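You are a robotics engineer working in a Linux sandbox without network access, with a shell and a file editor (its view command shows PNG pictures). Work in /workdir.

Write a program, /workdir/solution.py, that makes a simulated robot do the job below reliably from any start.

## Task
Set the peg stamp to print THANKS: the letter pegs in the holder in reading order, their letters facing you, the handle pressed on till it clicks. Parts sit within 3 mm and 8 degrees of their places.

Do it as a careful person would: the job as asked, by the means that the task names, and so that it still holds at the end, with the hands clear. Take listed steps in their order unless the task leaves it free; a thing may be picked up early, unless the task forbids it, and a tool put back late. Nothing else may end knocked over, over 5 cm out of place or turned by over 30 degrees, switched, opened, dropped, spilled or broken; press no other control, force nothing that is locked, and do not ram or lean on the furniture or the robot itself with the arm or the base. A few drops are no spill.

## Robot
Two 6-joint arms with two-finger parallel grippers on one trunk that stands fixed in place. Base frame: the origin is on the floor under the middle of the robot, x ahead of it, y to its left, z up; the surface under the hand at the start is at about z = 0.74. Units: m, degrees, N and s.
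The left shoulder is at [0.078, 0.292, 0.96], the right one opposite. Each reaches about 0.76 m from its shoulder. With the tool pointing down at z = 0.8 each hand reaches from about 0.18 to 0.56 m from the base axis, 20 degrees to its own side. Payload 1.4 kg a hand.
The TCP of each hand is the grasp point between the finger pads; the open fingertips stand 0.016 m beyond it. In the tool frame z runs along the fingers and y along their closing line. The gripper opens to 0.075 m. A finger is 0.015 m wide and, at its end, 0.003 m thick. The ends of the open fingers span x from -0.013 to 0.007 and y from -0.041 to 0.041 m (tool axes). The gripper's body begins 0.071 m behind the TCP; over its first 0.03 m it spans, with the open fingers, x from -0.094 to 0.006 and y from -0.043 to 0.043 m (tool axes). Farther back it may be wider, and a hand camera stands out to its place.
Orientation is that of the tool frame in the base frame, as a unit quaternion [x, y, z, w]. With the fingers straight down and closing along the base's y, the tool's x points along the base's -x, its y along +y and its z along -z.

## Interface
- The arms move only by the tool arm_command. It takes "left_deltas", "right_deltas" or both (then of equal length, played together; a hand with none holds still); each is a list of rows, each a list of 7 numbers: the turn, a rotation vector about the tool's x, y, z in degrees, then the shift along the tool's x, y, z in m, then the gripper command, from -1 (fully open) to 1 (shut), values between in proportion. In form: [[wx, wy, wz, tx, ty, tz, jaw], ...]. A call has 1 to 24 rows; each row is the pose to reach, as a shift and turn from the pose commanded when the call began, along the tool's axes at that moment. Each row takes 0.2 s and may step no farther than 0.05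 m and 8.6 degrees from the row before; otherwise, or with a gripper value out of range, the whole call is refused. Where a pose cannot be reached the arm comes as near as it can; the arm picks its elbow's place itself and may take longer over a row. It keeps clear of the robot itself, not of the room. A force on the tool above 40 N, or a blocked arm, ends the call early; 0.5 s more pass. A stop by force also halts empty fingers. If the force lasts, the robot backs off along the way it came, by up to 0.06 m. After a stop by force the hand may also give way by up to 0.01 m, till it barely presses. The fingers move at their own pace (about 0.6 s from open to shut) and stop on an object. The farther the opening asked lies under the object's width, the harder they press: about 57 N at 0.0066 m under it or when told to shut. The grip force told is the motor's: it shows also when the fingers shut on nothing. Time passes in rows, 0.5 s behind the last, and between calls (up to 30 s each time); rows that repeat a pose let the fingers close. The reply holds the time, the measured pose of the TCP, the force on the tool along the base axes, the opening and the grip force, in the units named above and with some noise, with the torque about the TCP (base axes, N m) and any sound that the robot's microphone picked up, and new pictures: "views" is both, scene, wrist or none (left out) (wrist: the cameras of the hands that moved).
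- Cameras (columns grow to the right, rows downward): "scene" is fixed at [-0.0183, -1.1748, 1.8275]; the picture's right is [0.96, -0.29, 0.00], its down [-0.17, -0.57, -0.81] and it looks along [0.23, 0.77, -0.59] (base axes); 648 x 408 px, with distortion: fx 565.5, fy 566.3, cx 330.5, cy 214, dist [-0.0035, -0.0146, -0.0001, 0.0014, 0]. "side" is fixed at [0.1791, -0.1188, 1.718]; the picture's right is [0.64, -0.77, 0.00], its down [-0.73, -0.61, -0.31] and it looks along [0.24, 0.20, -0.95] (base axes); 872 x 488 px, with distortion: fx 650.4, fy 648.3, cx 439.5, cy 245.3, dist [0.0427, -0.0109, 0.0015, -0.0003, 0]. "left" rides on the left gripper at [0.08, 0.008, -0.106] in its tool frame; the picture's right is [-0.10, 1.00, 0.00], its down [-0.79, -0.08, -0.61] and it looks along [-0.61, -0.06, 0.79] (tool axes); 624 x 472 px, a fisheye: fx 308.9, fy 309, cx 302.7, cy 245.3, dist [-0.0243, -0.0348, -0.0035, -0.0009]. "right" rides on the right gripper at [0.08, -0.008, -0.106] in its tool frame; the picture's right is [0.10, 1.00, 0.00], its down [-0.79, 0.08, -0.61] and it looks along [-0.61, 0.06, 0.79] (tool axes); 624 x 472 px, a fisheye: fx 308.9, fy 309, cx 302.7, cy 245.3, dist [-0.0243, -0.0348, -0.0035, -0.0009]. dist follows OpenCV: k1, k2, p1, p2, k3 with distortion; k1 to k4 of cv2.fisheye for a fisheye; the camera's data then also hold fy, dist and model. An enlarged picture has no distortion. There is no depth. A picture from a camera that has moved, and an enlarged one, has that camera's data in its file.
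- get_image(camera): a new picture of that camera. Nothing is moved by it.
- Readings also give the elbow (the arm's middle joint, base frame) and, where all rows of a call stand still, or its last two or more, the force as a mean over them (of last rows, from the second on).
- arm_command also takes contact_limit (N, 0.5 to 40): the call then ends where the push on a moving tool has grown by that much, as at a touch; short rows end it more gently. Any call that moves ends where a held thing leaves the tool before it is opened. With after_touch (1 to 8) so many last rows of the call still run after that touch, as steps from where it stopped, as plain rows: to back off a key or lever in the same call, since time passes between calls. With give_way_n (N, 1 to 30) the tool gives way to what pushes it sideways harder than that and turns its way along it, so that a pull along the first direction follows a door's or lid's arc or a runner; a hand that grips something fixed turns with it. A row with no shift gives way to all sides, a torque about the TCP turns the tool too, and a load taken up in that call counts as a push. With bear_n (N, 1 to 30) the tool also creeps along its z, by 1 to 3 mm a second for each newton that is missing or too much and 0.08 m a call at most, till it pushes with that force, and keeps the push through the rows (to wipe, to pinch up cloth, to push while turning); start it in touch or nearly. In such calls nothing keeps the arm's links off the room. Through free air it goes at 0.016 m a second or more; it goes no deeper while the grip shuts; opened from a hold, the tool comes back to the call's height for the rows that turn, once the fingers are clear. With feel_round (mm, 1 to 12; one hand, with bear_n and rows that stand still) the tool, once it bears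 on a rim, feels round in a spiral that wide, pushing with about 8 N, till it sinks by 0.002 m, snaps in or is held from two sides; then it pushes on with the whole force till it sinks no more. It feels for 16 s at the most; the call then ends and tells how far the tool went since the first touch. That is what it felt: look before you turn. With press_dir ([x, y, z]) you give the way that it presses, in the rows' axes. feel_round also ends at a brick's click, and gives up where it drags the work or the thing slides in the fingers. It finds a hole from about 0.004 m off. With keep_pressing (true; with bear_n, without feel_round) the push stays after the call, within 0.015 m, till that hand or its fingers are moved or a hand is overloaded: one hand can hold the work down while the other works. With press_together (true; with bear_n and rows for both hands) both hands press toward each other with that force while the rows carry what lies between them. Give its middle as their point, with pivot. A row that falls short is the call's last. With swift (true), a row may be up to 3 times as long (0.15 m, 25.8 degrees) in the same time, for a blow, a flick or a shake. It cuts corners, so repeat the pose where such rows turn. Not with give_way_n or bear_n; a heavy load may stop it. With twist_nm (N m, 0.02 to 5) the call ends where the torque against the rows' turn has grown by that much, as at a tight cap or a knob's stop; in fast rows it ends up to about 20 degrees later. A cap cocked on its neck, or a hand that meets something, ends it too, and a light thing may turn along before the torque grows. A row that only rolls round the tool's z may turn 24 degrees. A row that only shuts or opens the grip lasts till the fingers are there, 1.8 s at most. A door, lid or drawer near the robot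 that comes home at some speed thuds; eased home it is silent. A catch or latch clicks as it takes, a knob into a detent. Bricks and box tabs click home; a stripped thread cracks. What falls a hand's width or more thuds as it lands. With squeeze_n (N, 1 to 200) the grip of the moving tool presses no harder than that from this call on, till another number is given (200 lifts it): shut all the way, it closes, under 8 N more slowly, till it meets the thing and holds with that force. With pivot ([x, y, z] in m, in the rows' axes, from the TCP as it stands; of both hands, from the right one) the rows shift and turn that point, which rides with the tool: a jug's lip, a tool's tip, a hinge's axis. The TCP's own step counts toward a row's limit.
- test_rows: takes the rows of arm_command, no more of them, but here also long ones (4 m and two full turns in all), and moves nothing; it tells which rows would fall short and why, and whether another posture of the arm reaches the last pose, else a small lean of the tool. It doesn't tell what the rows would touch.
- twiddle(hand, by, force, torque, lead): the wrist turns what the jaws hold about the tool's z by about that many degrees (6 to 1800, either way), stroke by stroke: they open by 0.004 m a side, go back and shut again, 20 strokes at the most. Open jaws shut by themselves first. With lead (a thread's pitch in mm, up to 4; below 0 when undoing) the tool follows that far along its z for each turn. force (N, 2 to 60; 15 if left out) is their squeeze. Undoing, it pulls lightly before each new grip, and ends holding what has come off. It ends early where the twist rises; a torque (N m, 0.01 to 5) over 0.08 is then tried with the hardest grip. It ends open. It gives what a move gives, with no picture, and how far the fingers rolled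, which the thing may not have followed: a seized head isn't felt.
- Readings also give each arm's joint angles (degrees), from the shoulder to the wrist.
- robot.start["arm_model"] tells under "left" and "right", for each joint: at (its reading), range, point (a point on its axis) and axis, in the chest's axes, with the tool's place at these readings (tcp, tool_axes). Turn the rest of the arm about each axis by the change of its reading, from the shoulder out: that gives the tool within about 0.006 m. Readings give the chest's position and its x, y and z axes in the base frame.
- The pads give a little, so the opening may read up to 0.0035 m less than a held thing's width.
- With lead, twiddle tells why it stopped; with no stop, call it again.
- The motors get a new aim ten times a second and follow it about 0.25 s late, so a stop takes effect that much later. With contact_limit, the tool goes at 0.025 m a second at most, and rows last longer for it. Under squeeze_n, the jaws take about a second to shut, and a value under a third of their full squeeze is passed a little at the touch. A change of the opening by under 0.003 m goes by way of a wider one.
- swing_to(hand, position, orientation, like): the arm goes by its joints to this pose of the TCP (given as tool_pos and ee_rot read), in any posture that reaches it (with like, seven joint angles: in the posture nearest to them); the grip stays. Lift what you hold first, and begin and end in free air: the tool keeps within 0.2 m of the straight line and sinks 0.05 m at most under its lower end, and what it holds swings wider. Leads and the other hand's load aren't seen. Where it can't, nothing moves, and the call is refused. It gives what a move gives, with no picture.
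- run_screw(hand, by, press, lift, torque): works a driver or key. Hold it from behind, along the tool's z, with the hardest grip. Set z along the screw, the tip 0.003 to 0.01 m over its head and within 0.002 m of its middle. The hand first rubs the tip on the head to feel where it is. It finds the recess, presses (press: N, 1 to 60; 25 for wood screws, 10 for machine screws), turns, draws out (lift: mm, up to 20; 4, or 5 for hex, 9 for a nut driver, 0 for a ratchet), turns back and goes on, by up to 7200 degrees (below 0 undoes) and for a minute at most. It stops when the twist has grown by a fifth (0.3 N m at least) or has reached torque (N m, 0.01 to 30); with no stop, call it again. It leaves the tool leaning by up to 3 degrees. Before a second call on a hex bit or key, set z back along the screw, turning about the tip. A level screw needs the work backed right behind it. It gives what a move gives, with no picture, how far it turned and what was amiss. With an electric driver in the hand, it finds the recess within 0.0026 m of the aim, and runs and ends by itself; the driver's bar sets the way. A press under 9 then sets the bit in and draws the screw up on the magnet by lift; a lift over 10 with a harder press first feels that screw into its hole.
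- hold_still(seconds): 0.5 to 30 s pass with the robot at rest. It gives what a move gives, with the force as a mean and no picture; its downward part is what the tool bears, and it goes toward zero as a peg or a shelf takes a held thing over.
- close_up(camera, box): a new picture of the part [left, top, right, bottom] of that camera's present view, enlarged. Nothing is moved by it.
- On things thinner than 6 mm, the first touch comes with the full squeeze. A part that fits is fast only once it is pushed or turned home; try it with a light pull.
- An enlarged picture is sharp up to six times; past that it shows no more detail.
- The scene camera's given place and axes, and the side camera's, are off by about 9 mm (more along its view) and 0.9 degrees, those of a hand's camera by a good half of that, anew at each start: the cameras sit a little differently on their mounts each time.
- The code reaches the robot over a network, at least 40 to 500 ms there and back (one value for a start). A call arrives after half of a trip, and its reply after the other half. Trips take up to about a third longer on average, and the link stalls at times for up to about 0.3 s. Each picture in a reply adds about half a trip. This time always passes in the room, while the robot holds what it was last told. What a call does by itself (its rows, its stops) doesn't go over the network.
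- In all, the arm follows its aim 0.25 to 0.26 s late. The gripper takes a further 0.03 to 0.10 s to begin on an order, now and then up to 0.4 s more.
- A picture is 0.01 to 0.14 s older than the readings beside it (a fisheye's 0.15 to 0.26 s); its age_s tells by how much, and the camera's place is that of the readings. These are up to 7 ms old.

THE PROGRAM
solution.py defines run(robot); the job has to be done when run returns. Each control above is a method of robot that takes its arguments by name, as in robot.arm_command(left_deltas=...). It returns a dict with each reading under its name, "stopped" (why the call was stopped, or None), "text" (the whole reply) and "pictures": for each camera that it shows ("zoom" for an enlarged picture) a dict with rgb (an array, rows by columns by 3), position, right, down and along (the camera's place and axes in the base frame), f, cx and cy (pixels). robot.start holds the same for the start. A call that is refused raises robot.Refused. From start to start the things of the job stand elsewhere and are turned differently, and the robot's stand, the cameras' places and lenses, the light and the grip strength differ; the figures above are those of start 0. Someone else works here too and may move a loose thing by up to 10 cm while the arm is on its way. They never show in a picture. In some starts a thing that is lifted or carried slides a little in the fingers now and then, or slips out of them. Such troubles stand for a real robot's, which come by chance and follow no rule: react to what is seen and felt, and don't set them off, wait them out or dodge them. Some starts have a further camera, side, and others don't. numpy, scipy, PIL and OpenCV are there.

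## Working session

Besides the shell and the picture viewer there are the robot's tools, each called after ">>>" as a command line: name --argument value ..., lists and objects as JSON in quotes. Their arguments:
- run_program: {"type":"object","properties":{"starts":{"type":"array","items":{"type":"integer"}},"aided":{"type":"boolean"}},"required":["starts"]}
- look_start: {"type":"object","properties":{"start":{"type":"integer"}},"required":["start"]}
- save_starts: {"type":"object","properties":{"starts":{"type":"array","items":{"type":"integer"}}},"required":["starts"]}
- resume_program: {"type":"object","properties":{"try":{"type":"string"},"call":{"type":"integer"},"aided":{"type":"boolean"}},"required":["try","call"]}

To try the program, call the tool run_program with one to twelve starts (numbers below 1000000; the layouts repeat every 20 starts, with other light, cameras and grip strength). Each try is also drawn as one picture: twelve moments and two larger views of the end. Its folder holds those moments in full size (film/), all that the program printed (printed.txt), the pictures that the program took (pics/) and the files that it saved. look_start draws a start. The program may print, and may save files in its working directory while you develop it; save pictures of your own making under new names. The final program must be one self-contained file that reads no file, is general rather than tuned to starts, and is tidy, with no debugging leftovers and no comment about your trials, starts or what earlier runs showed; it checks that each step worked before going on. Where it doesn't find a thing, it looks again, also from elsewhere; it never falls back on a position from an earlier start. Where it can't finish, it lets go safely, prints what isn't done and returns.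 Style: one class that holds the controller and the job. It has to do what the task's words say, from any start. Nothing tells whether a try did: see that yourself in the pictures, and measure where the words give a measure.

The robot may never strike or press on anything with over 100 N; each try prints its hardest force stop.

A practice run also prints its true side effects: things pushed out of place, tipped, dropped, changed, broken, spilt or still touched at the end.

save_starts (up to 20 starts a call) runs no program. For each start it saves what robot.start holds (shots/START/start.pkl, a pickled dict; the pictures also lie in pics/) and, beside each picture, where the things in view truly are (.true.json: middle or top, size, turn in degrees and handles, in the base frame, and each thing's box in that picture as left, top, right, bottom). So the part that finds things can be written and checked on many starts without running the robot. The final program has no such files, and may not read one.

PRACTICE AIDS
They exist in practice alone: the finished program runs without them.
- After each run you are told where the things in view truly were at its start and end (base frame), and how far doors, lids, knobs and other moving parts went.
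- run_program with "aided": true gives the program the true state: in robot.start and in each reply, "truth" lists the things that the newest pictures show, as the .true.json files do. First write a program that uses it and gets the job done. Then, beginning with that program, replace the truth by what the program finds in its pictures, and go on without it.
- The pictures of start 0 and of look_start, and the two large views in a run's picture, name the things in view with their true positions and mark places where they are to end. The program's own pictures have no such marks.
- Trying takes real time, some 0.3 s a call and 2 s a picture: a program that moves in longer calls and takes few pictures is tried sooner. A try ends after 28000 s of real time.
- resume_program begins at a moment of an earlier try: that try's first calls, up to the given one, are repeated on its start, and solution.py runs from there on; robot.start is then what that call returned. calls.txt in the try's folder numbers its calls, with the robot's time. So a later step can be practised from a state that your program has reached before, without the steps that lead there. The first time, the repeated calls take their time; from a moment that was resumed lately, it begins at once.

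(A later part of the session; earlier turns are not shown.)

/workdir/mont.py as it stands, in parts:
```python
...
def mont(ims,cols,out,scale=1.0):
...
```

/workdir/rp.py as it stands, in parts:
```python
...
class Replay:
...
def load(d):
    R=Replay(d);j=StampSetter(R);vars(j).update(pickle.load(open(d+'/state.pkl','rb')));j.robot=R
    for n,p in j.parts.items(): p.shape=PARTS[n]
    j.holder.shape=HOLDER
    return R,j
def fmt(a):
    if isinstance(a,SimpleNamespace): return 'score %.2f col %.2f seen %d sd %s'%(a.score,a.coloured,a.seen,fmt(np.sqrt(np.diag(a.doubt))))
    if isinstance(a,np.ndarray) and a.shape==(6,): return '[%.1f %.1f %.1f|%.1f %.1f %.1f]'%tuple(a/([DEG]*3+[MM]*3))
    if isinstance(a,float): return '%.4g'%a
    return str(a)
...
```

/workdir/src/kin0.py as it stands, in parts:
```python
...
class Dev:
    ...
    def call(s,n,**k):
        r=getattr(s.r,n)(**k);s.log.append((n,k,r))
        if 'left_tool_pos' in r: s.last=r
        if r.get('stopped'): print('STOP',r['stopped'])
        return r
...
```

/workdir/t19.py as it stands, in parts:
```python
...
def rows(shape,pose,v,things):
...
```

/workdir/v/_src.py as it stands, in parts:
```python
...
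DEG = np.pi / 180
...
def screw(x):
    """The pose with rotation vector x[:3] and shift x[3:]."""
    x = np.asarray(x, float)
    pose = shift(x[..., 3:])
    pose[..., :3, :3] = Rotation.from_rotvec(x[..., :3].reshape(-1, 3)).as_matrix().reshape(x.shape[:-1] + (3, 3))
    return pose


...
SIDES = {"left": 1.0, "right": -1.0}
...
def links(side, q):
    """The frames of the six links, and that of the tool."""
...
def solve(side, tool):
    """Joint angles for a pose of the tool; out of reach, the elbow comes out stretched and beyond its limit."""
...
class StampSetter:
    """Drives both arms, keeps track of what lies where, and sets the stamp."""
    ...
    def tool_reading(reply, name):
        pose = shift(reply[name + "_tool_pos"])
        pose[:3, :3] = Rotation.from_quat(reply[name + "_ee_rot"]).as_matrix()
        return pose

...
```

```bash
cd /workdir && ls runs/019_start42 | head; cat runs/019_start42/trace.txt | tail -12; tail -32 runs/019_start42/debug.txt | head -20; cat > lg.py <<'EOF'
import sys,pickle,numpy as np
np.set_printoptions(precision=3,suppress=True,linewidth=220)
d=sys.argv[1];a,b=int(sys.argv[2]),int(sys.argv[3])
L=pickle.load(open('/workdir/runs/'+d+'/log.pkl','rb'))
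for i in range(a,min(b+1,len(L))):
    n,k,r=L[i]
    if n=='arm_command':
        h='left' if 'left_deltas' in k else 'right';rows=np.array(k[h+'_deltas'])
        extra={x:y for x,y in k.items() if 'deltas' not in x}
        t=r['text'];note=[l for l in t.split('\n') if any(w in l for w in ('reach','stop','heard','short','clear'))]
        print(i,'t%.1f'%r['clock'],h[0],len(rows),'last',np.r_[rows[-1][:3].round(1),(rows[-1][3:6]*1e3).round(1)],'jaw%.2f'%rows[-1][6],'->',np.array(r[h+'_tool_pos']),'F',np.array(r[h+'_contact_force']).round(1),'w%.1f'%(r[h+'_gripper_width']*1e3),extra or '',r['stopped'] or '',r.get('heard') or '', ' | '.join(note)[:int(sys.argv[4]) if len(sys.argv)>4 else 160])
    else: print(i,n,k)
EOF
python lg.py 019_start42 92 102 400
```

```text
calls.txt
debug.txt
film
film.png
log.pkl
pics
printed.txt
solution.py
state.pkl
trace.txt
    self.take_stock(views)
    ~~~~~~~~~~~~~~~^^^^^^^
  File "solution.py", line 1161, in take_stock
    pose = self.find_part(part, views) if part.lost else None
           ~~~~~~~~~~~~~~^^^^^^^^^^^^^
  File "solution.py", line 1134, in find_part
    spots = [spot for height in sign.heights for spot in patches(views, sign.colour, height, sign.size, sign.size, [0], 3)]
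                                                         ~~~~~~~^^^^^^^^^^^^^^^^^^^^^^^^^^^^^^^^^^^^^^^^^^^^^^^^^^^^^^^^^^
  File "solution.py", line 522, in patches
    votes = vote(views, colour, points).astype(np.float32)
            ^^^^^^^^^^^^^^^^^^^^^^^^^^^^^^^^^^
AttributeError: 'float' object has no attribute 'astype'
79 load score 0.89 col 0.73 seen 51 sd [1.3 0.6 0.9|0.2 1.0 1.1] [0.1 -0.1 0.8|0.5 -0.2 -0.3]
79 deliver T 0 0.04346 [ 0.42 -0.03  0.78]
82 load score 0.93 col 0.68 seen 50 sd [0.8 0.6 0.8|0.2 0.8 0.8] [0.6 -0.3 -0.4|-0.1 -0.6 -0.7]
83 holder score 0.98 col 0.80 seen 177 sd [0.1 0.2 0.0|0.1 0.1 0.2] [0.0 1.0 -0.3|-0.5 0.9 -1.3]
83    settle [0.8 -1.2 -0.0|-0.9 -1.0 0.3]
84    settle [0.0 0.1 -0.1|-0.2 -0.7 0.3]
86 load score 0.94 col 0.59 seen 50 sd [0.8 0.6 0.8|0.2 0.9 0.9] [0.3 0.5 -0.3|0.2 -0.4 -0.4]
87 holder score 0.98 col 0.82 seen 178 sd [0.1 0.2 0.0|0.0 0.1 0.1] [-0.0 0.0 0.2|0.9 0.9 -0.8]
87    settle [0.2 0.5 -0.3|-1.3 -0.8 -0.4]
88    settle [0.3 0.1 -0.1|-0.6 0.6 -1.4]
89 down [0.2 0.0 0.2|-0.1 0.1 14.6] [-1.4  0.9  1.3]
90 down [-1.1 -0.9 0.6|0.9 -2.0 -3.3] [-2.6  0.3  8.4]
95 holder score 0.93 col 0.85 seen 251 sd [0.1 0.1 0.0|0.0 0.1 0.1] [0.0 -0.1 -0.1|-0.9 -1.0 0.2]
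96    read [ 1.1  -0.39  0.49 -0.91  0.    0.    0.    0.  ]
96 seat T True score 0.90 col 0.89 seen 56 sd [1.0 0.6 0.7|0.2 0.6 0.4] [1.0 0.3 0.3|0.7 -0.0 -0.1]
97 TROUBLE the arm was stopped on its way
98 TROUBLE the arm was stopped on its way
99 TROUBLE the arm was stopped on its way
100 TROUBLE the arm was stopped on its way
100 TROUBLE H could not be measured
92 t245.0 l 2 last [ 0.  0.  0.  0. -0.  0.] jaw0.25 -> [ 0.422 -0.036  0.787] F [-4.2  2.9  8.1] w28.1    
93 t247.3 l 8 last [ -1.3  -1.7   0.3 -14.2  -0.7 -38.7] jaw0.25 -> [ 0.418 -0.033  0.796] F [ 0.7 -1.5 -1.7] w27.7    
94 t248.7 l 2 last [0. 0. 0. 0. 0. 0.] jaw-1.00 -> [ 0.42  -0.033  0.799] F [-0.2  0.7 -1. ] w74.6    
95 close_up {'camera': 'left', 'box': [238, 84, 335, 335]}
96 close_up {'camera': 'left', 'box': [249, 149, 347, 289]}
97 t255.1 l 19 last [ -18.1   11.7 -111.2  411.1 -148.6 -301.5] jaw-1.00 -> [0.251 0.443 0.957] F [4.5 4.  0.9] w74.6    
98 t256.2 l 2 last [-0.1 -0.5  0.3 -2.2 -0.8 -1.8] jaw-1.00 -> [0.251 0.444 0.958] F [-0.2 -2.1 -2.9] w74.6    
99 t257.3 l 2 last [0. 0. 0. 0. 0. 0.] jaw-1.00 -> [0.249 0.444 0.956] F [-2.  -0.6 -1.6] w74.6    
100 t258.4 l 2 last [0. 0. 0. 0. 0. 0.] jaw-1.00 -> [0.249 0.445 0.955] F [-1.1 -1.9 -2.6] w74.6    
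101 t260.3 l 3 last [0. 0. 0. 0. 0. 0.] jaw-1.00 -> [0.249 0.445 0.957] F [-1.2  0.6 -4.1] w74.6    
102 t261.4 l 2 last [0. 0. 0. 0. 0. 0.] jaw-1.00 -> [0.249 0.444 0.957] F [-1.8  0.2 -2.6] w74.6    
```

```bash
cd /workdir && python lg.py 019_start38 84 112 300; grep -v settle runs/019_start38/debug.txt | sed -n 7,40p
```

```text
84 t229.3 l 3 last [ 1.2  1.   1.1 -0.6 -0.8  4.8] jaw1.00 -> [0.53  0.021 0.843] F [ 7.6 -3.5 -0.8] w14.8    
85 t230.7 l 3 last [ 0.5  0.1 -0.2  1.1 -1.6  2.1] jaw1.00 -> [0.531 0.021 0.84 ] F [-7.1  3.4  0.2] w14.8    
86 t233.1 l 8 last [-0.  -0.3 -0.5 14.4  0.6 24.6] jaw1.00 -> [0.519 0.026 0.814] F [ 5.7 -2.   1.9] w14.8    
87 close_up {'camera': 'left', 'box': [241, 123, 335, 266]}
88 close_up {'camera': 'left', 'box': [271, 48, 368, 266]}
89 t237.0 l 5 last [-0.2  1.8  1.   1.6  2.3  6.5] jaw1.00 -> [0.52  0.024 0.814] F [ 8.3 -1.7  6.5] w14.8    
90 t238.8 l 5 last [-0.7 -0.1  0.6 -3.9  1.1 -6.1] jaw1.00 -> [0.52  0.024 0.813] F [-6.2  2.6  1.6] w14.8    
91 t240.6 l 5 last [-0.2  0.   0.2  2.2  3.   6.3] jaw1.00 -> [0.52  0.024 0.813] F [-3.   2.   2.7] w14.8    
92 t242.3 l 5 last [-0.6 -0.2  0.3  0.4  3.7  0.6] jaw1.00 -> [0.525 0.021 0.819] F [ 4.9 -1.8  5.9] w14.8    
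93 t246.5 l 17 last [ 0.2  0.2 -0.2  9.8  0.8 14.2] jaw1.00 -> [0.52  0.024 0.812] F [-6.3  3.6  7.9] w14.8    
94 t263.5 l 3 last [0. 0. 0. 0. 0. 0.] jaw1.00 -> [0.519 0.027 0.811] F [-5.   1.8  6.8] w14.7 {'bear_n': 5, 'feel_round': 3, 'press_dir': [0.461696137245177, 0.05326891010115386, 0.8854372366630611]}   
95 t265.7 l 7 last [  0.   -0.   -0.1  -8.4  -1.6 -10.5] jaw1.00 -> [0.519 0.027 0.811] F [-3.7  1.   3.3] w14.7    
96 close_up {'camera': 'left', 'box': [241, 124, 336, 268]}
97 close_up {'camera': 'left', 'box': [256, 43, 353, 261]}
98 t269.2 l 5 last [ 0.2  0.6 -0.2  4.3 -3.3  2.5] jaw1.00 -> [0.519 0.027 0.811] F [-3.6  1.   4.8] w14.7    
99 t271.0 l 5 last [ 0.2  0.7 -0.4  1.6 -1.5  2.3] jaw1.00 -> [0.519 0.027 0.811] F [-2.9  0.9  4.9] w14.7    
100 t272.8 l 5 last [ 0.2  0.6 -0.4  2.3 -1.   1.8] jaw1.00 -> [0.519 0.027 0.811] F [-3.7  0.1  6.3] w14.7    
101 t274.6 l 5 last [ 0.3  0.3 -0.5  3.1 -0.3  1.1] jaw1.00 -> [0.519 0.027 0.81 ] F [-12.7   3.9   6.1] w14.7    
102 t278.3 l 15 last [ 0.3  0.3 -0.3  8.3  0.1 10.8] jaw1.00 -> [0.52  0.028 0.81 ] F [-2.5 -0.5 10.5] w14.7    
103 t295.3 l 3 last [0. 0. 0. 0. 0. 0.] jaw1.00 -> [0.52  0.028 0.81 ] F [-4.5  0.9  5.2] w14.7 {'bear_n': 5, 'feel_round': 3, 'press_dir': [0.49915945749668444, -0.01853668451836229, 0.8663118533869213]}   
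104 t298.1 l 10 last [  0.1   0.    0.2 -21.7  -2.6 -36.1] jaw1.00 -> [0.508 0.042 0.82 ] F [ 2.  -1.2 -0.6] w14.7    
105 t300.5 l 8 last [  1.1   2.   -0.3   4.6 -26.7 -27.8] jaw1.00 -> [0.481 0.06  0.838] F [ 0.3  0.4 -1.5] w14.7    
106 close_up {'camera': 'left', 'box': [241, 125, 335, 268]}
107 t304.0 l 10 last [ 16.4  -3.8  32.1  72.7 -75.6  28.5] jaw1.00 -> [0.404 0.118 0.791] F [ 0.3 -0.1 -0.1] w14.7    
108 t306.4 l 8 last [  2.8   0.3  -1.6 -17.6 -31.3 -18.8] jaw1.00 -> [0.375 0.129 0.818] F [-0.5  1.  -1. ] w14.7    
109 close_up {'camera': 'left', 'box': [242, 123, 336, 268]}
110 t308.6 l 3 last [  3.2  -1.   -1.7 -11.5 -34.1  -3.1] jaw1.00 -> [0.345 0.142 0.831] F [-0.7  0.7 -3.3] w14.7    
111 close_up {'camera': 'left', 'box': [242, 124, 337, 267]}
112 t311.1 l 4 last [  3.5  -0.7  -2.  -26.1 -37.4 -29.9] jaw1.00 -> [0.317 0.155 0.878] F [-0.7  0.1 -1.8] w14.7    
65 found T [0.45 0.05 0.76] 1
65 surveyed
68 letters T 0.968 [-0.37 -1.12  1.21 -0.47 -0.7  -0.9   0.    0.  ]
68 plan T left [110.4 110.4 -29.6|-0.0 5.0 22.7]
72 pregrasp score 0.96 col 0.82 seen 90 sd [0.8 0.2 0.6|0.1 0.5 0.5] [-0.0 -0.8 0.6|3.1 1.4 -2.0]
74 pregrasp score 0.85 col 0.79 seen 90 sd [1.1 0.3 0.6|0.1 0.9 0.6] [0.4 0.2 -3.0|-0.9 -0.4 -0.3]
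76 grip 0.0148
78 load score 0.94 col 0.78 seen 60 sd [0.9 0.5 0.6|0.1 0.7 0.4] [0.3 -0.7 -2.0|0.8 -0.0 0.3]
78 deliver T 0 1.194 [0.54 0.02 0.78]
82 load score 0.92 col 0.75 seen 60 sd [1.9 0.5 0.6|0.1 0.8 0.5] [-0.3 -0.1 1.2|0.2 0.5 0.3]
83 holder score 0.91 col 0.72 seen 182 sd [0.2 0.2 0.0|0.1 0.1 0.3] [-0.0 -0.0 0.1|2.6 -1.2 -1.6]
87 load score 0.95 col 0.78 seen 61 sd [0.9 0.4 0.6|0.1 0.7 0.4] [-1.5 0.4 0.1|-0.0 0.2 -0.0]
88 holder score 0.77 col 0.73 seen 165 sd [0.1 0.2 0.0|0.1 0.1 0.2] [-0.2 0.4 -0.1|-1.0 -1.0 -0.6]
93 down [0.9 2.7 0.2|-13.2 5.5 20.9] [-6.3  3.6  7.9]
94 down [-2.5 -0.8 -0.3|-12.8 7.2 20.5] [-5.   1.8  6.8]
96 load score 0.92 col 0.77 seen 61 sd [1.0 0.4 0.6|0.1 0.7 0.4] [0.2 0.2 0.4|-0.1 0.1 0.1]
97 holder score 0.79 col 0.73 seen 159 sd [0.1 0.2 0.0|0.1 0.1 0.2] [0.2 -0.0 0.3|-0.4 4.0 -1.4]
102 down [-1.2 -1.2 -0.1|-11.3 4.1 21.4] [-2.5 -0.5 10.5]
103 down [-1.6 -2.7 -1.1|-10.7 4.3 21.5] [-4.5  0.9  5.2]
104 TROUBLE T does not go in
106 load score 0.95 col 0.75 seen 60 sd [1.1 0.5 0.8|0.1 0.7 0.5] [0.1 0.4 0.3|0.1 -0.1 -0.0]
106 deliver T 3 5.174 [0.45 0.1  0.76]
107 TROUBLE the arm was stopped on its way
109 load score 0.89 col 0.71 seen 60 sd [1.0 0.4 0.7|0.1 0.8 0.5] [-0.1 -0.2 -2.2|-0.4 -0.3 -0.2]
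109 deliver T 0 3.439 [0.54 0.02 0.78]
110 TROUBLE the arm was stopped on its way
111 load score 0.84 col 0.65 seen 60 sd [0.9 0.5 1.9|0.2 0.6 0.4] [0.2 0.2 1.3|0.2 0.3 0.2]
111 deliver T 12 5.465 [ 0.38 -0.15  0.76]
112 TROUBLE the arm was stopped on its way
113 load score 0.86 col 0.65 seen 61 sd [0.9 0.4 0.8|0.1 0.7 0.5] [-0.2 -0.2 -0.4|0.3 0.1 0.1]
113 deliver T 0 5.822 [0.54 0.02 0.78]
114 TROUBLE the arm was stopped on its way
115 load score 0.95 col 0.82 seen 61 sd [0.9 0.4 0.8|0.1 0.7 0.5] [-0.1 -0.0 1.4|-0.2 -0.1 -0.1]
115 deliver T 3 7.157 [0.45 0.1  0.76]
```

```bash
cd /workdir && python lg.py 019_start42 88 92 300; cat runs/019_start38/printed.txt | head -20; ls runs/019_start38/film runs/019_start38/pics | tr '\n' ' '; cat mont.py; cat t24.py
```

```text
88 t221.0 l 3 last [-1.3 -0.6 -0.3  0.4  3.8 -7. ] jaw1.00 -> [ 0.42  -0.033  0.818] F [ 2.2 -2.3 -1. ] w14.8    
89 t223.5 l 9 last [ 0.9  0.1  0.   3.3 -3.2 16.6] jaw1.00 -> [ 0.419 -0.034  0.813] F [-1.4  0.9  1.3] w14.8    
90 t242.7 l 3 last [0. 0. 0. 0. 0. 0.] jaw1.00 -> [ 0.42  -0.035  0.796] F [-2.6  0.3  8.4] w14.8 {'bear_n': 5, 'feel_round': 3, 'press_dir': [0.18734385545552332, -0.0020966775980286157, 0.982292158049788]}   
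91 t243.8 l 2 last [-1.5 -1.4 -0.1  0.6  3.3  8.7] jaw1.00 -> [ 0.42  -0.035  0.795] F [-0.2 -1.2 12.5] w14.8    
92 t245.0 l 2 last [ 0.  0.  0.  0. -0.  0.] jaw0.25 -> [ 0.422 -0.036  0.787] F [-4.2  2.9  8.1] w28.1    
Not done: T, H, A, N, K, S, handle not in place.
runs/019_start38/film: 00_0s.png 01_25s.png 02_46s.png 03_65s.png 04_85s.png 05_112s.png 06_130s.png 07_155s.png 08_209s.png 09_264s.png 10_311s.png 11_350s.png  runs/019_start38/pics: 000_left.json 000_left.png 000_right.json 000_right.png 000_scene.json 000_scene.png 000_side.json 000_side.png 001_left.json 001_left.png 002_right.json 002_right.png 006_left.json 006_left.png 007_zoom.json 007_zoom.png 010_left.json 010_left.png 011_zoom.json 011_zoom.png 017_left.json 017_left.png 018_zoom.json 018_zoom.png 022_left.json 022_left.png 023_zoom.json 023_zoom.png 026_left.json 026_left.png 027_zoom.json 027_zoom.png 030_left.json 030_left.png 031_zoom.json 031_zoom.png 035_left.json 035_left.png 036_zoom.json 036_zoom.png 040_left.json 040_left.png 041_zoom.json 041_zoom.png 046_right.json 046_right.png 047_zoom.json 047_zoom.png 052_right.json 052_right.png 053_zoom.json 053_zoom.png 057_right.json 057_right.png 058_zoom.json 058_zoom.png 064_right.json 064_right.png 065_zoom.json 065_zoom.png 069_right.json 069_right.png 070_zoom.json 070_zoom.png 073_right.json 073_right.png 074_zoom.json 074_zoom.png 078_right.json 078_right.png 079_zoom.json 079_zoom.png 082_right.json 082_right.png 084_right.json 084_right.png 085_zoom.json 085_zoom.png 089_right.json 089_right.png 090_zoom.json 090_zoom.png 095_zoom.json 095_zoom.png 097_zoom.json 097_zoom.png 101_zoom.json 101_zoom.png 106_zoom.json 106_zoom.png 107_zoom.json 107_zoom.png 111_zoom.json 111_zoom.png 112_zoom.json 112_zoom.png 122_zoom.json 122_zoom.png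 123_zoom.json 123_zoom.png 134_zoom.json 134_zoom.png 137_zoom.json 137_zoom.png 139_zoom.json 139_zoom.png 142_zoom.json 142_zoom.png 144_zoom.json 144_zoom.png 147_zoom.json 147_zoom.png 149_zoom.json 149_zoom.png 151_zoom.json 151_zoom.png 154_zoom.json 154_zoom.png import sys,cv2,numpy as np
def mont(ims,cols,out,scale=1.0):
    ims=[cv2.imread(i) if isinstance(i,str) else i for i in ims]
    ims=[cv2.resize(i,None,fx=scale,fy=scale,interpolation=cv2.INTER_AREA if scale<1 else cv2.INTER_CUBIC) for i in ims]
    h=max(i.shape[0] for i in ims);w=max(i.shape[1] for i in ims)
    rows=(len(ims)+cols-1)//cols
    o=np.zeros((rows*h,cols*w,3),np.uint8)
    for k,i in enumerate(ims):
        o[k//cols*h:k//cols*h+i.shape[0],k%cols*w:k%cols*w+i.shape[1]]=i
    cv2.imwrite(out,o)
if __name__=='__main__':
    mont(sys.argv[4:],int(sys.argv[2]),sys.argv[1],float(sys.argv[3]))
exec(open('rp.py').read())
def showm(v,shape,pose,occ,k=1):
    im=np.clip(v.image[...,::-1]*215,0,255).astype(np.uint8).copy()
    if k!=1: im=cv2.resize(im,None,fx=k,fy=k,interpolation=cv2.INTER_CUBIC)
    P=outline(shape,pose,v,occ)[0];m=match(shape,pose,v,occ,0.7*MM)
    for u,w,q,r in zip(project(v,place(inverse(v.pose)@pose,P)),m.way,m.quality,m.rim):
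        c=(255,200,0) if not r else (0,0,255) if q<=.15 else (0,200,0) if abs(w)<2*m.noise else (255,0,255)
        cv2.circle(im,tuple((((u+.5)*k-.5)*16).astype(int)),20,c,-1,cv2.LINE_AA,4)
    return im
if __name__=='__main__':
  ims=[]
  for s,calls in ((17,[328]),(11,[287,377]),(5,[298])):
    R,j=load(f'runs/014_start{s}');p=j.parts['handle']
    for c in calls:
        while R.log[c][0]!='close_up': c+=1
        v=seen_at(j,R,c)
        start=p.pose if c!=377 else j.seats(p,15*MM)[0]
        f=j.pin_down(p.shape,start,[v],[],spread(4,4),slack=EXACT);print(s,c,fmt(f),v.size,v.f)
        ims.append(showm(v,p.shape,f.pose,[]))
  mont(ims,2,'v/m.png',1)
```

View /workdir/runs/019_start38/film.png

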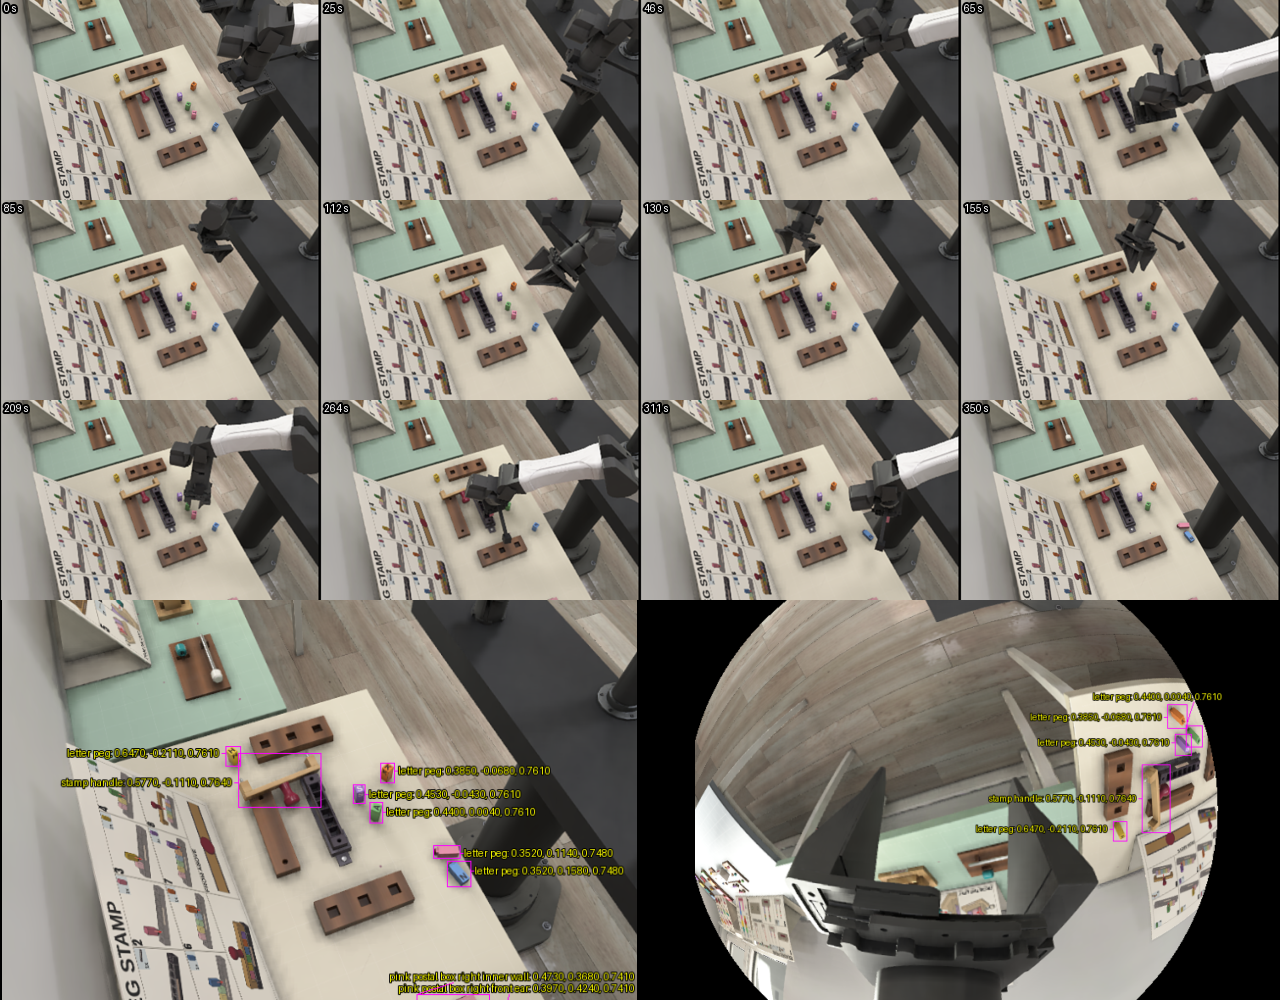

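```bash
cd /workdir && cat > t35.py <<'EOF'
exec(open('rp.py').read())
def jac_torque(side,q,F,T):
    fr=links(side,q);p=fr[-1][:3,3];out=[]
    for joint,(axis,sign) in enumerate(zip((2,1,1,1,0,2),(-side,1,1,1,side,side))):
        a=sign*fr[joint][:3,axis];out.append(a@(T+np.cross(p-fr[joint][:3,3],F)))
    return np.array(out)
def series(d,name):
    L=pickle.load(open(d+'/log.pkl','rb'));side=SIDES[name];C=np.eye(4);rows=[]
    T0=StampSetter.tool_reading(L[0][2],name)
    for i,(n,k,r) in enumerate(L):
        if n=='arm_command' and name+'_deltas' in k:
            if r['stopped'] or 'out of reach' in r['text'] or 'bear_n' in k: break
            R=np.array(k[name+'_deltas']);x=R[-1];C=C@screw(np.r_[x[:3]*DEG,x[3:6]])
            still=len(R)>1 and np.allclose(R[-1],R[-2])
            q=solve(side,StampSetter.tool_reading(r,name))
            rows.append((i,C,q,jac_torque(side,q,np.array(r[name+'_contact_force']),np.array(r[name+'_torque'])),still,r[name+'_gripper_width']))
    return T0,rows
if __name__=='__main__':
  for d in sorted(glob.glob('runs/019*')):
    for name in SIDES:
        T0,rows=series(d,name);side=SIDES[name]
        rows=[r for r in rows if r[4]]
        if len(rows)<15: continue
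        C=np.array([r[1] for r in rows]);q=np.array([r[2] for r in rows]);tau=np.array([r[3] for r in rows])
        def res(x): return ((solve(side,T0@screw(x[:6])@C)-q+tau*x[6:12]-x[12:18])/DEG).ravel()
        s=least_squares(res,np.zeros(18),loss='soft_l1',f_scale=0.1,x_scale=0.01);x=s.x
        e=(solve(side,T0@screw(x[:6])@C)-q)/DEG
        print(d[-7:],name[0],len(rows),'C0',fmt(x[:6]),'deg/Nm',x[6:12]/DEG,'b',x[12:]/DEG,'res',res(x).reshape(-1,6).std(0),'raw',e.std(0))
EOF
python t35.py
```

```text
start21 l 49 C0 [-0.0 0.2 0.8|1.3 -4.2 1.7] deg/Nm [ 0.11  0.34  0.31 -0.07 -0.14  1.18] b [ 0.76  0.23  0.27 -0.34 -0.06  0.01] res [0.14 0.38 0.32 0.35 0.17 0.21] raw [0.14 0.39 0.36 0.35 0.17 0.23]
start21 r 27 C0 [-0.0 0.0 -0.2|-0.3 0.1 3.3] deg/Nm [ 0.03 -0.27  0.28 -0.22 -0.75  0.03] b [ 0.05  0.23  0.36 -0.73 -0.14 -0.15] res [0.13 0.39 0.41 0.31 0.2  0.17] raw [0.13 0.38 0.48 0.33 0.2  0.17]
start23 l 38 C0 [0.1 0.2 0.3|0.2 -0.1 3.4] deg/Nm [-0.05  0.44  0.04  0.13  0.17  0.06] b [ 0.12  0.36  0.46 -0.56 -0.1  -0.23] res [0.14 0.31 0.28 0.29 0.17 0.29] raw [0.14 0.34 0.28 0.3  0.17 0.29]
start23 r 43 C0 [0.2 -0.1 -2.2|8.4 8.5 2.4] deg/Nm [-0.01  0.17  0.28 -0.09  0.09  1.38] b [ 2.35  0.38 -0.06  0.02  0.12 -0.  ] res [0.15 0.57 0.72 0.56 0.25 0.24] raw [0.15 0.57 0.76 0.56 0.25 0.26]
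start29 l 76 C0 [-0.0 0.0 -3.4|-6.0 18.2 0.8] deg/Nm [ 0.23  0.33  0.11  0.   -0.11  0.51] b [-3.55  0.04  0.16 -0.09 -0.05 -0.01] res [0.13 0.39 0.31 0.27 0.21 0.18] raw [0.14 0.4  0.32 0.27 0.21 0.18]
start29 r 65 C0 [-0.0 0.1 -0.2|0.2 -0.1 1.6] deg/Nm [0.06 0.29 0.15 0.02 0.69 0.47] b [ 0.05  0.17  0.19 -0.24 -0.03 -0.12] res [0.09 0.37 0.33 0.28 0.23 0.2 ] raw [0.09 0.38 0.34 0.28 0.23 0.21]
start30 l 68 C0 [0.1 0.3 -1.2|-1.9 6.3 1.1] deg/Nm [ 0.12  0.38  0.28 -0.08 -0.27  1.31] b [-1.44  0.34 -0.08  0.03 -0.27 -0.12] res [0.13 0.34 0.33 0.34 0.22 0.18] raw [0.13 0.38 0.37 0.34 0.22 0.2 ]
start30 r 42 C0 [0.1 0.1 -0.0|0.9 -0.0 -0.0] deg/Nm [ 0.46  1.1   0.55  0.01  0.06 -0.86] b [ 0.16  0.22  0.16 -0.16  0.07  0.12] res [0.62 0.82 0.65 1.07 0.21 0.47] raw [1.09 2.15 0.87 1.07 0.22 0.51]
start32 l 54 C0 [0.2 -0.0 -0.2|0.1 0.7 1.6] deg/Nm [ 0.08  0.26  0.09 -0.02  0.75  0.4 ] b [-0.2   0.07  0.36 -0.53 -0.18 -0.03] res [0.16 0.41 0.27 0.24 0.27 0.23] raw [0.16 0.42 0.28 0.24 0.27 0.23]
start32 r 75 C0 [-0.0 -0.2 -0.1|-0.3 -0.5 0.8] deg/Nm [ 0.13  0.05  0.17 -0.01 -0.38  0.5 ] b [ 0.36  0.07  0.1  -0.06  0.15  0.1 ] res [0.26 0.42 0.44 0.38 0.28 0.26] raw [0.26 0.42 0.46 0.38 0.28 0.26]
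start35 l 71 C0 [0.1 0.3 0.2|1.0 -0.0 0.8] deg/Nm [0.15 0.52 0.06 0.1  0.15 0.33] b [ 0.07  0.17  0.24 -0.09 -0.13 -0.06] res [0.17 0.38 0.44 0.36 0.23 0.29] raw [0.18 0.4  0.44 0.37 0.23 0.29]
start37 l 89 C0 [-0.1 0.2 0.1|0.2 0.1 1.0] deg/Nm [0.75 0.71 0.24 0.08 2.36 3.2 ] b [ 0.01  0.19  0.23 -0.18  0.03 -0.11] res [0.24 0.41 0.32 0.42 0.62 0.46] raw [0.61 0.72 0.35 0.42 0.91 0.63]
start37 r 34 C0 [0.6 0.1 0.9|2.9 -3.7 -0.9] deg/Nm [ 0.05 -0.48  0.32 -0.11 -0.57  1.85] b [-0.62  0.34  0.14 -0.13  0.31  0.14] res [0.14 0.46 0.44 0.35 0.25 0.29] raw [0.14 0.47 0.47 0.36 0.26 0.3 ]
start38 l 23 C0 [0.2 0.2 -0.1|0.0 0.9 3.0] deg/Nm [ 0.08  0.06  0.56 -0.4   1.2   0.71] b [-0.12  0.42  0.68 -0.77 -0.13 -0.13] res [0.14 0.84 0.78 2.17 0.39 0.42] raw [0.14 0.86 1.04 2.17 0.41 0.44]
start39 l 20 C0 [-0.2 0.1 -0.5|-1.0 2.3 2.9] deg/Nm [ 0.04  0.02  0.47 -0.29  0.43  1.62] b [-0.44  0.4   0.63 -0.61 -0.13 -0.1 ] res [0.13 0.43 0.29 0.29 0.25 0.21] raw [0.13 0.43 0.36 0.3  0.25 0.22]
start39 r 60 C0 [0.3 0.2 -0.1|0.5 1.9 2.2] deg/Nm [ 0.14  0.34  0.14 -0.09 -0.5   1.76] b [ 0.3   0.25  0.06 -0.16 -0.07 -0.01] res [0.11 0.42 0.28 0.34 0.25 0.25] raw [0.12 0.41 0.3  0.35 0.25 0.26]
start42 l 21 C0 [-0.2 0.3 0.1|-0.4 -0.1 3.7] deg/Nm [ 0.16  0.49 -0.14  0.09  0.23  0.57] b [ 0.08  0.64  0.18 -0.35  0.02 -0.01] res [0.09 0.28 0.32 0.31 0.18 0.29] raw [0.09 0.33 0.33 0.32 0.18 0.29]
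```

```bash
cd /workdir && cat > t36.py <<'EOF'
exec(open('t35.py').read().split("if __name__")[0])
d,name=sys.argv[1:3];T0,rows=series('runs/'+d,name);side=SIDES[name]
for i,C,q,tau,still,w in rows:
    if int(sys.argv[3])<=i<=int(sys.argv[4]): print(i,'q',q/DEG,'cmd-q',(solve(side,T0@C)-q)/DEG,'tau',tau)
EOF
python t36.py 019_start38 left 66 95; python lg.py 019_start38 77 84
```

```text
69 q [-34.93   1.01 101.36  77.82  89.83  -9.86] cmd-q [ 0.21  0.4  -0.68  0.32  0.04  0.13] tau [ 0.08  0.13 -0.06 -0.16 -0.04 -0.01]
71 q [ 39.22  53.57  60.53  74.25 118.86  99.76] cmd-q [-0.11 -0.09  0.53 -0.35  0.36  0.15] tau [-0.21  0.87  1.26  0.87 -0.08 -0.18]
73 q [ 39.29  55.17  64.35  70.23 118.9  100.35] cmd-q [-0.09  0.51 -0.22  0.12  0.25  0.38] tau [-0.23 -0.07  0.15  0.22  0.05 -0.04]
75 q [ 38.9   55.51  67.78  64.4  118.98  96.93] cmd-q [-0.15  0.36  0.09 -0.09  0.04 -0.13] tau [ 0.21 -0.18 -0.06  0.06 -0.08  0.01]
76 q [ 38.84  55.49  67.81  64.35 118.99  96.86] cmd-q [-0.09  0.38  0.06 -0.05  0.03 -0.06] tau [-0.21 -0.03  0.12  0.14  0.09 -0.02]
77 q [ 38.9   53.32  64.92  69.59 118.94  96.86] cmd-q [ 0.06 -0.68 -0.11  0.08  0.    0.01] tau [-0.05  0.31  0.18  0.   -0.01 -0.03]
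79 q [ 38.96  51.38  61.3   75.01 119.    96.89] cmd-q [ 0.03 -0.16 -0.69  0.45 -0.06 -0.02] tau [ 0.76 -0.03 -1.37 -1.56 -0.24  0.27]
80 q [ 27.58  65.26  35.72  69.16  69.69 -40.55] cmd-q [-0.05  0.45 -0.96  0.37 -0.25 -0.21] tau [-0.7  -1.25 -2.62 -2.82  0.27 -0.32]
81 q [ 25.99  66.71  32.9   67.59  62.67 -59.88] cmd-q [-0.03  0.9  -1.73  1.11 -0.18 -0.31] tau [ 0.35  1.04  1.83  1.93 -0.02  0.31]
84 q [ 26.25  71.57  23.47  73.89  62.8  -61.31] cmd-q [ 0.18  2.13 -3.82  1.76  0.05 -0.23] tau [-0.47 -0.51 -1.41 -1.93  0.1  -0.31]
85 q [ 26.33  71.52  24.1   73.17  62.85 -61.46] cmd-q [ 0.12  2.67 -4.94  2.97 -0.18 -0.08] tau [ 0.41  0.79  1.5   1.83 -0.1   0.27]
86 q [ 26.26  69.86  33.29  68.57  62.57 -60.71] cmd-q [ 0.09  0.41  0.28 -3.04 -0.14 -0.33] tau [-0.55 -1.77 -1.84 -1.38  0.08 -0.28]
89 q [ 26.67  73.31  26.27  72.82  63.46 -60.87] cmd-q [ 0.32 -0.21  2.82 -5.24  0.76 -0.79] tau [-1.5  -4.36 -3.33 -1.85  0.21 -0.27]
90 q [ 26.81  71.18  30.55  70.    63.72 -61.09] cmd-q [ 0.27  0.62 -0.43 -2.93  0.76 -0.74] tau [ 0.51  0.19  1.17  1.63 -0.15  0.3 ]
91 q [ 26.87  71.39  30.12  70.37  63.8  -60.91] cmd-q [ 0.22  1.77 -1.21 -3.7   0.81 -0.99] tau [-0.07 -0.68  0.3   1.01 -0.03  0.2 ]
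92 q [ 26.9   71.16  29.39  69.81  63.95 -60.87] cmd-q [ 0.05  2.41 -1.05 -3.58  0.75 -1.19] tau [-0.48 -3.69 -2.66 -1.24 -0.07 -0.2 ]
93 q [ 26.74  70.96  31.23  69.54  63.6  -60.9 ] cmd-q [ 0.01  3.36 -0.55 -6.01  1.11 -1.33] tau [ 0.11 -2.8  -0.21  1.83 -0.21  0.36]
77 t217.9 l 6 last [  0.9   0.2  -0.3 -16.9  -0.  -34.3] jaw1.00 -> [0.435 0.051 0.816] F [ 0.   0.2 -0.7] w14.8    
78 close_up {'camera': 'left', 'box': [240, 122, 333, 266]}
79 t219.7 l 2 last [ -0.1  -0.    0.1 -14.4   2.  -25.8] jaw1.00 -> [0.435 0.051 0.847] F [ 4.  -4.6 -1.7] w14.8    
80 t224.6 l 20 last [ 61.3   9.7 113.7 -17.9 -70.2  15.4] jaw1.00 -> [0.506 0.032 0.841] F [10.9 -5.1 -0.2] w14.8    
81 t226.6 l 6 last [  2.   -7.   19.  -16.9  19.7   0. ] jaw1.00 -> [0.532 0.023 0.845] F [-7.2  3.5 -0.2] w14.8    
82 close_up {'camera': 'left', 'box': [240, 126, 334, 267]}
83 close_up {'camera': 'left', 'box': [233, 12, 318, 231]}
84 t229.3 l 3 last [ 1.2  1.   1.1 -0.6 -0.8  4.8] jaw1.00 -> [0.53  0.021 0.843] F [ 7.6 -3.5 -0.8] w14.8    
```

```bash
cd /workdir && python - <<'EOF'
import cv2
from mont import mont
d='runs/019_start38/'
mont([d+'film/09_264s.png',d+'pics/106_zoom.png',d+'pics/107_zoom.png',d+'pics/112_zoom.png'],4,'v/m.png',1)
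print(cv2.imread('v/m.png').shape)
EOF
```

```text
(624, 2560, 3)
```

```bash
cd /workdir && grep -v settle runs/019_start37/debug.txt | sed -n 8,50p; python lg.py 019_start37 74 92
```

```text
63 surveyed
68 letters T 0.968 [ 0.64 -1.1   2.44 -0.4   0.   -0.8  -0.78  0.  ]
68 plan T left [127.3 127.3 0.0|0.0 0.0 24.0]
71 pregrasp score 0.96 col 0.86 seen 90 sd [0.4 0.3 0.7|0.1 0.5 0.9] [0.2 0.3 -1.2|-0.5 0.4 -2.3]
73 pregrasp score 0.97 col 0.86 seen 90 sd [0.5 0.3 0.6|0.1 0.4 0.7] [0.1 0.0 0.1|-0.1 -0.4 -0.2]
75 grip 0.0148
77 load score 0.94 col 0.69 seen 48 sd [0.6 0.6 1.5|0.2 0.6 1.0] [0.6 0.9 0.3|-0.3 -0.7 -0.6]
77 deliver T 0 0.0001309 [0.43 0.06 0.78]
79 load score 0.94 col 0.86 seen 48 sd [0.7 0.6 1.4|0.2 0.6 0.9] [0.8 -0.2 -0.2|0.2 -0.6 -0.9]
80 holder score 0.98 col 0.78 seen 153 sd [0.1 0.2 0.0|0.1 0.1 0.2] [0.0 0.4 -0.2|-0.6 0.3 -0.9]
82 load score 0.94 col 0.87 seen 48 sd [0.7 0.6 1.3|0.2 0.6 0.8] [0.0 -0.0 -0.0|-0.0 -0.2 -0.2]
83 holder score 0.98 col 0.79 seen 137 sd [0.1 0.2 0.1|0.1 0.1 0.2] [-0.1 0.2 0.1|1.0 0.4 -0.1]
86 down [-0.0 -0.2 0.0|-0.6 -0.1 13.3] [-0.8 -0.4  1.9]
91 holder score 0.96 col 0.82 seen 258 sd [0.1 0.1 0.0|0.0 0.1 0.2] [0.2 -0.2 -0.1|-0.4 -0.1 0.1]
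92    read [ 0.51  0.97  0.62 -0.41  0.    0.    0.   -0.74]
92 seat T False score 0.60 col 0.42 seen 74 sd [1.9 0.4 1.7|0.2 0.7 1.3] [0.1 -1.1 -0.1|0.6 -0.1 13.3]
92 TROUBLE T is not home
98 letters T 0.9327 [-0.84  0.01 -0.99  3.36  0.   -0.25  0.   -0.3 ]
98 plan T left [110.4 110.4 -29.6|-0.0 5.0 22.7]
101 pregrasp score 0.78 col 0.86 seen 66 sd [1.1 0.4 0.7|0.1 0.9 0.6] [0.2 0.3 -0.1|-0.0 0.5 -0.4]
103 pregrasp score 0.96 col 0.86 seen 66 sd [1.3 0.4 0.8|0.1 0.8 0.4] [0.7 -0.0 -0.2|-0.4 -0.8 -0.6]
105 grip 0.015
107 load score 0.65 col 0.50 seen 53 sd [1.0 0.8 3.1|0.4 1.1 0.5] [-1.8 0.9 0.1|-0.3 -1.0 0.4]
107 deliver T 0 0.371 [0.43 0.06 0.78]
110 load score 0.85 col 0.73 seen 57 sd [0.8 0.5 2.1|0.3 0.6 0.4] [-0.5 -0.5 0.3|-0.0 1.0 0.4]
111 holder score 0.72 col 0.66 seen 196 sd [0.2 0.2 0.0|0.1 0.2 0.4] [-0.5 0.7 -0.2|-0.5 -0.2 -1.0]
114 load score 0.93 col 0.76 seen 54 sd [0.9 0.5 2.6|0.3 0.8 0.4] [0.2 0.5 1.0|0.4 -1.0 -0.5]
115 holder score 0.65 col 0.57 seen 186 sd [0.2 0.2 0.1|0.1 0.1 0.3] [0.0 0.1 0.1|0.5 0.0 -0.4]
116 down [-0.1 0.1 0.1|-0.6 -0.3 9.1] [-0.5  0.2 -0.5]
121 holder score 0.66 col 0.54 seen 248 sd [0.1 0.2 0.0|0.0 0.1 0.2] [0.2 0.1 -0.1|-0.5 -0.4 0.3]
122    read [-0.25  0.04  0.    0.6   0.    0.    0.    0.29]
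122 seat T False score 0.11 col 0.03 seen 74 sd [1.8 0.9 1.8|0.2 0.8 0.8] [-0.1 -0.1 0.0|0.0 -0.0 13.1]
122 TROUBLE T is not home
139 TROUBLE T could not be measured
149 found T [0.43 0.08 0.76] -0.04545
172 letters T 0.7101 [ 0.    0.    0.    0.    0.    0.    0.   -1.22]
172 TROUBLE T could not be measured
182 found T [0.43 0.07 0.76] -0.377
185 letters T 0.8905 [ 0.    0.    0.    0.    1.06 -0.17  0.53 -1.05]
190 letters T 0.8729 [ 1.28 -0.78  0.51 -0.23  0.    0.    0.    0.  ]
190 plan T left [0.0 180.0 0.0|0.0 0.0 24.0]
195 pregrasp score 0.84 col 0.80 seen 15 sd [2.3 2.0 1.1|1.3 0.7 2.0] [-0.4 -0.5 1.1|-0.6 1.4 -0.2]
197 pregrasp score 0.83 col 0.74 seen 14 sd [2.4 1.9 1.1|1.4 0.7 1.9] [-0.0 -0.3 0.2|-0.9 -0.2 -0.5]
74 t208.8 l 6 last [-0.1  0.1 -0.5 -0.3  1.  17.7] jaw0.25 -> [0.393 0.298 0.785] F [ 0.1 -0.5  1.1] w27.4    
75 t210.1 l 2 last [0. 0. 0. 0. 0. 0.] jaw1.00 -> [0.393 0.297 0.785] F [-0.7  1.   0.4] w14.8    
76 t212.0 l 6 last [ -0.8  -0.2  -0.1   0.6   2.  -36.3] jaw1.00 -> [0.395 0.298 0.815] F [-0.6  0.  -0.9] w14.8    
77 close_up {'camera': 'left', 'box': [264, 164, 353, 287]}
78 t215.9 l 13 last [   0.1    0.2   -1.3 -228.    22.4  -25.4] jaw1.00 -> [0.422 0.072 0.847] F [-1.7  1.8 -0.7] w14.8    
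79 close_up {'camera': 'left', 'box': [266, 163, 355, 287]}
80 close_up {'camera': 'left', 'box': [266, 83, 346, 325]}
81 t219.2 l 8 last [ 0.7 -0.5  0.1  4.4  2.6 32.3] jaw1.00 -> [0.424 0.075 0.816] F [-0.8  0.3  0.6] w14.8    
82 close_up {'camera': 'left', 'box': [266, 166, 353, 289]}
83 close_up {'camera': 'left', 'box': [261, 93, 346, 351]}
84 t221.4 l 3 last [ 0.1 -0.4 -0.7 -0.7  1.7 -2.5] jaw1.00 -> [0.424 0.074 0.816] F [ 0.4  0.1 -1. ] w14.8    
85 t222.7 l 3 last [-0.7  0.2  0.5  1.2  1.5 -2.5] jaw1.00 -> [0.425 0.075 0.816] F [ 0.1 -0.6 -0.4] w14.8    
86 t225.4 l 10 last [ 0.5  0.1  0.   0.7 -1.  14.8] jaw1.00 -> [0.425 0.075 0.809] F [-0.8 -0.4  1.9] w14.8    
87 t226.6 l 2 last [-0.5 -0.3 -0.1 -1.3 -0.1 -6.6] jaw1.00 -> [0.425 0.074 0.81 ] F [-0.7  0.   0.5] w14.8    
88 t227.9 l 2 last [ 0.  0.  0. -0.  0.  0.] jaw0.25 -> [0.425 0.074 0.81 ] F [ 1.5 -0.3 -0.8] w28.1    
89 t230.0 l 7 last [ -0.4  -0.3   0.   -3.5  -1.4 -50.8] jaw0.25 -> [0.425 0.074 0.855] F [ 0.7 -0.7 -1.1] w28.1    
90 t231.7 l 2 last [ 0.  0.  0. -0.  0.  0.] jaw-1.00 -> [0.425 0.074 0.859] F [ 0.6  0.3 -0.5] w74.8    
91 close_up {'camera': 'left', 'box': [264, 80, 344, 313]}
92 close_up {'camera': 'left', 'box': [266, 133, 346, 235]}
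```

View /workdir/runs/019_start37/film.png

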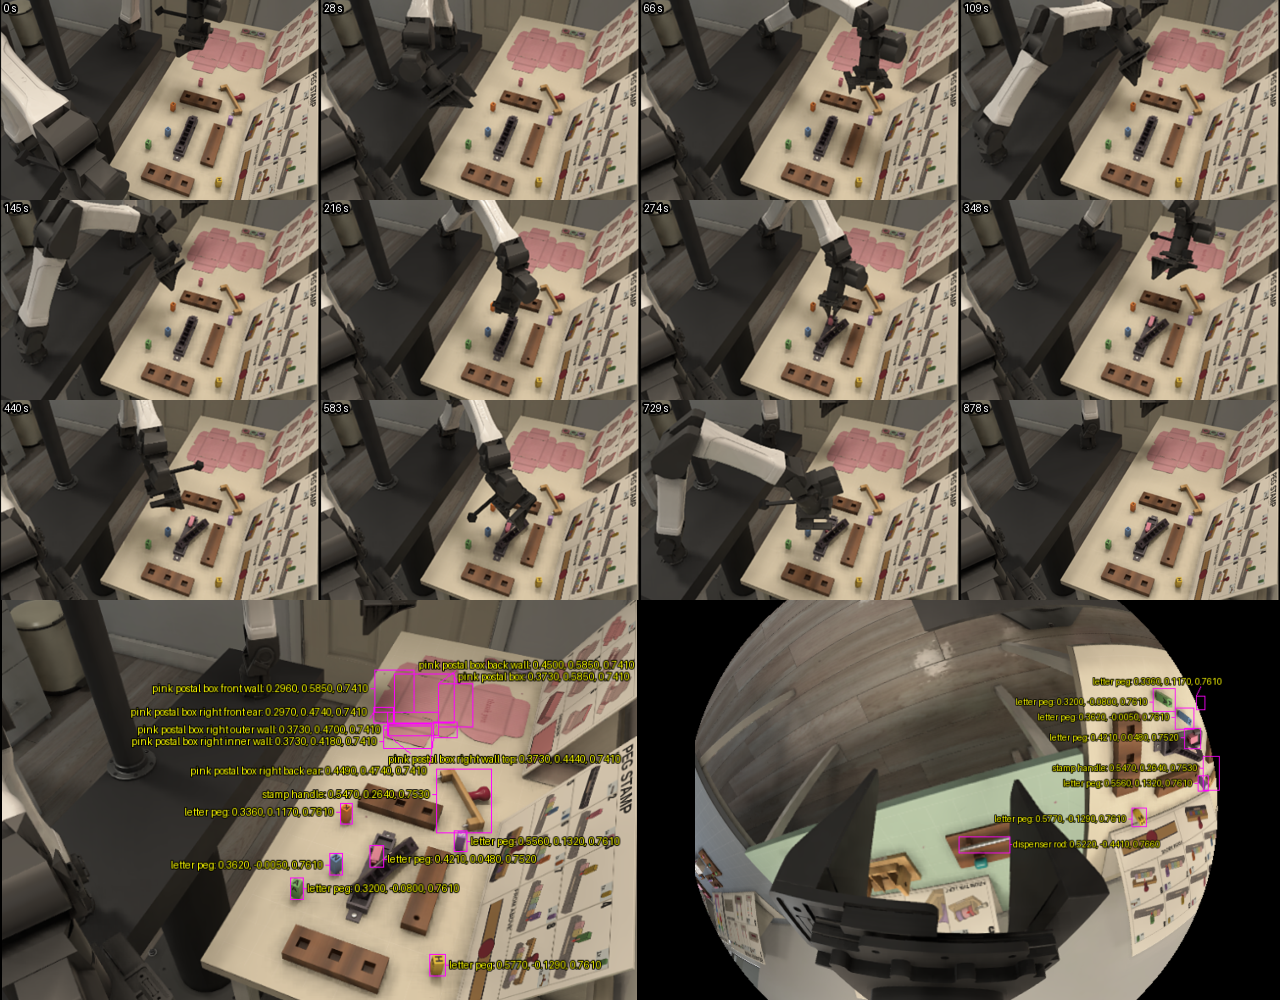

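```bash
cd /workdir && cat > pc.py <<'EOF'
# python pc.py run cols height call...   -> v/m.png of the pictures of these calls
exec(open('rp.py').read())
R=Replay('runs/'+sys.argv[1]);ims=[];H=int(sys.argv[3])
for c in map(int,sys.argv[4:]):
    while c not in R.files: c+=1
    im=cv2.imread(R.files[c]);k=min(H/im.shape[0],H*1.25/im.shape[1]);im=cv2.resize(im,None,fx=k,fy=k,interpolation=cv2.INTER_AREA)
    cv2.putText(im,str(c),(3,16),0,.55,(0,0,255),2);ims.append(im)
mont(ims,int(sys.argv[2]),'v/m.png',1)
EOF
python pc.py 019_start37 4 300 82 83 91 92 95 98 103 107
```

```text
(no output)
```

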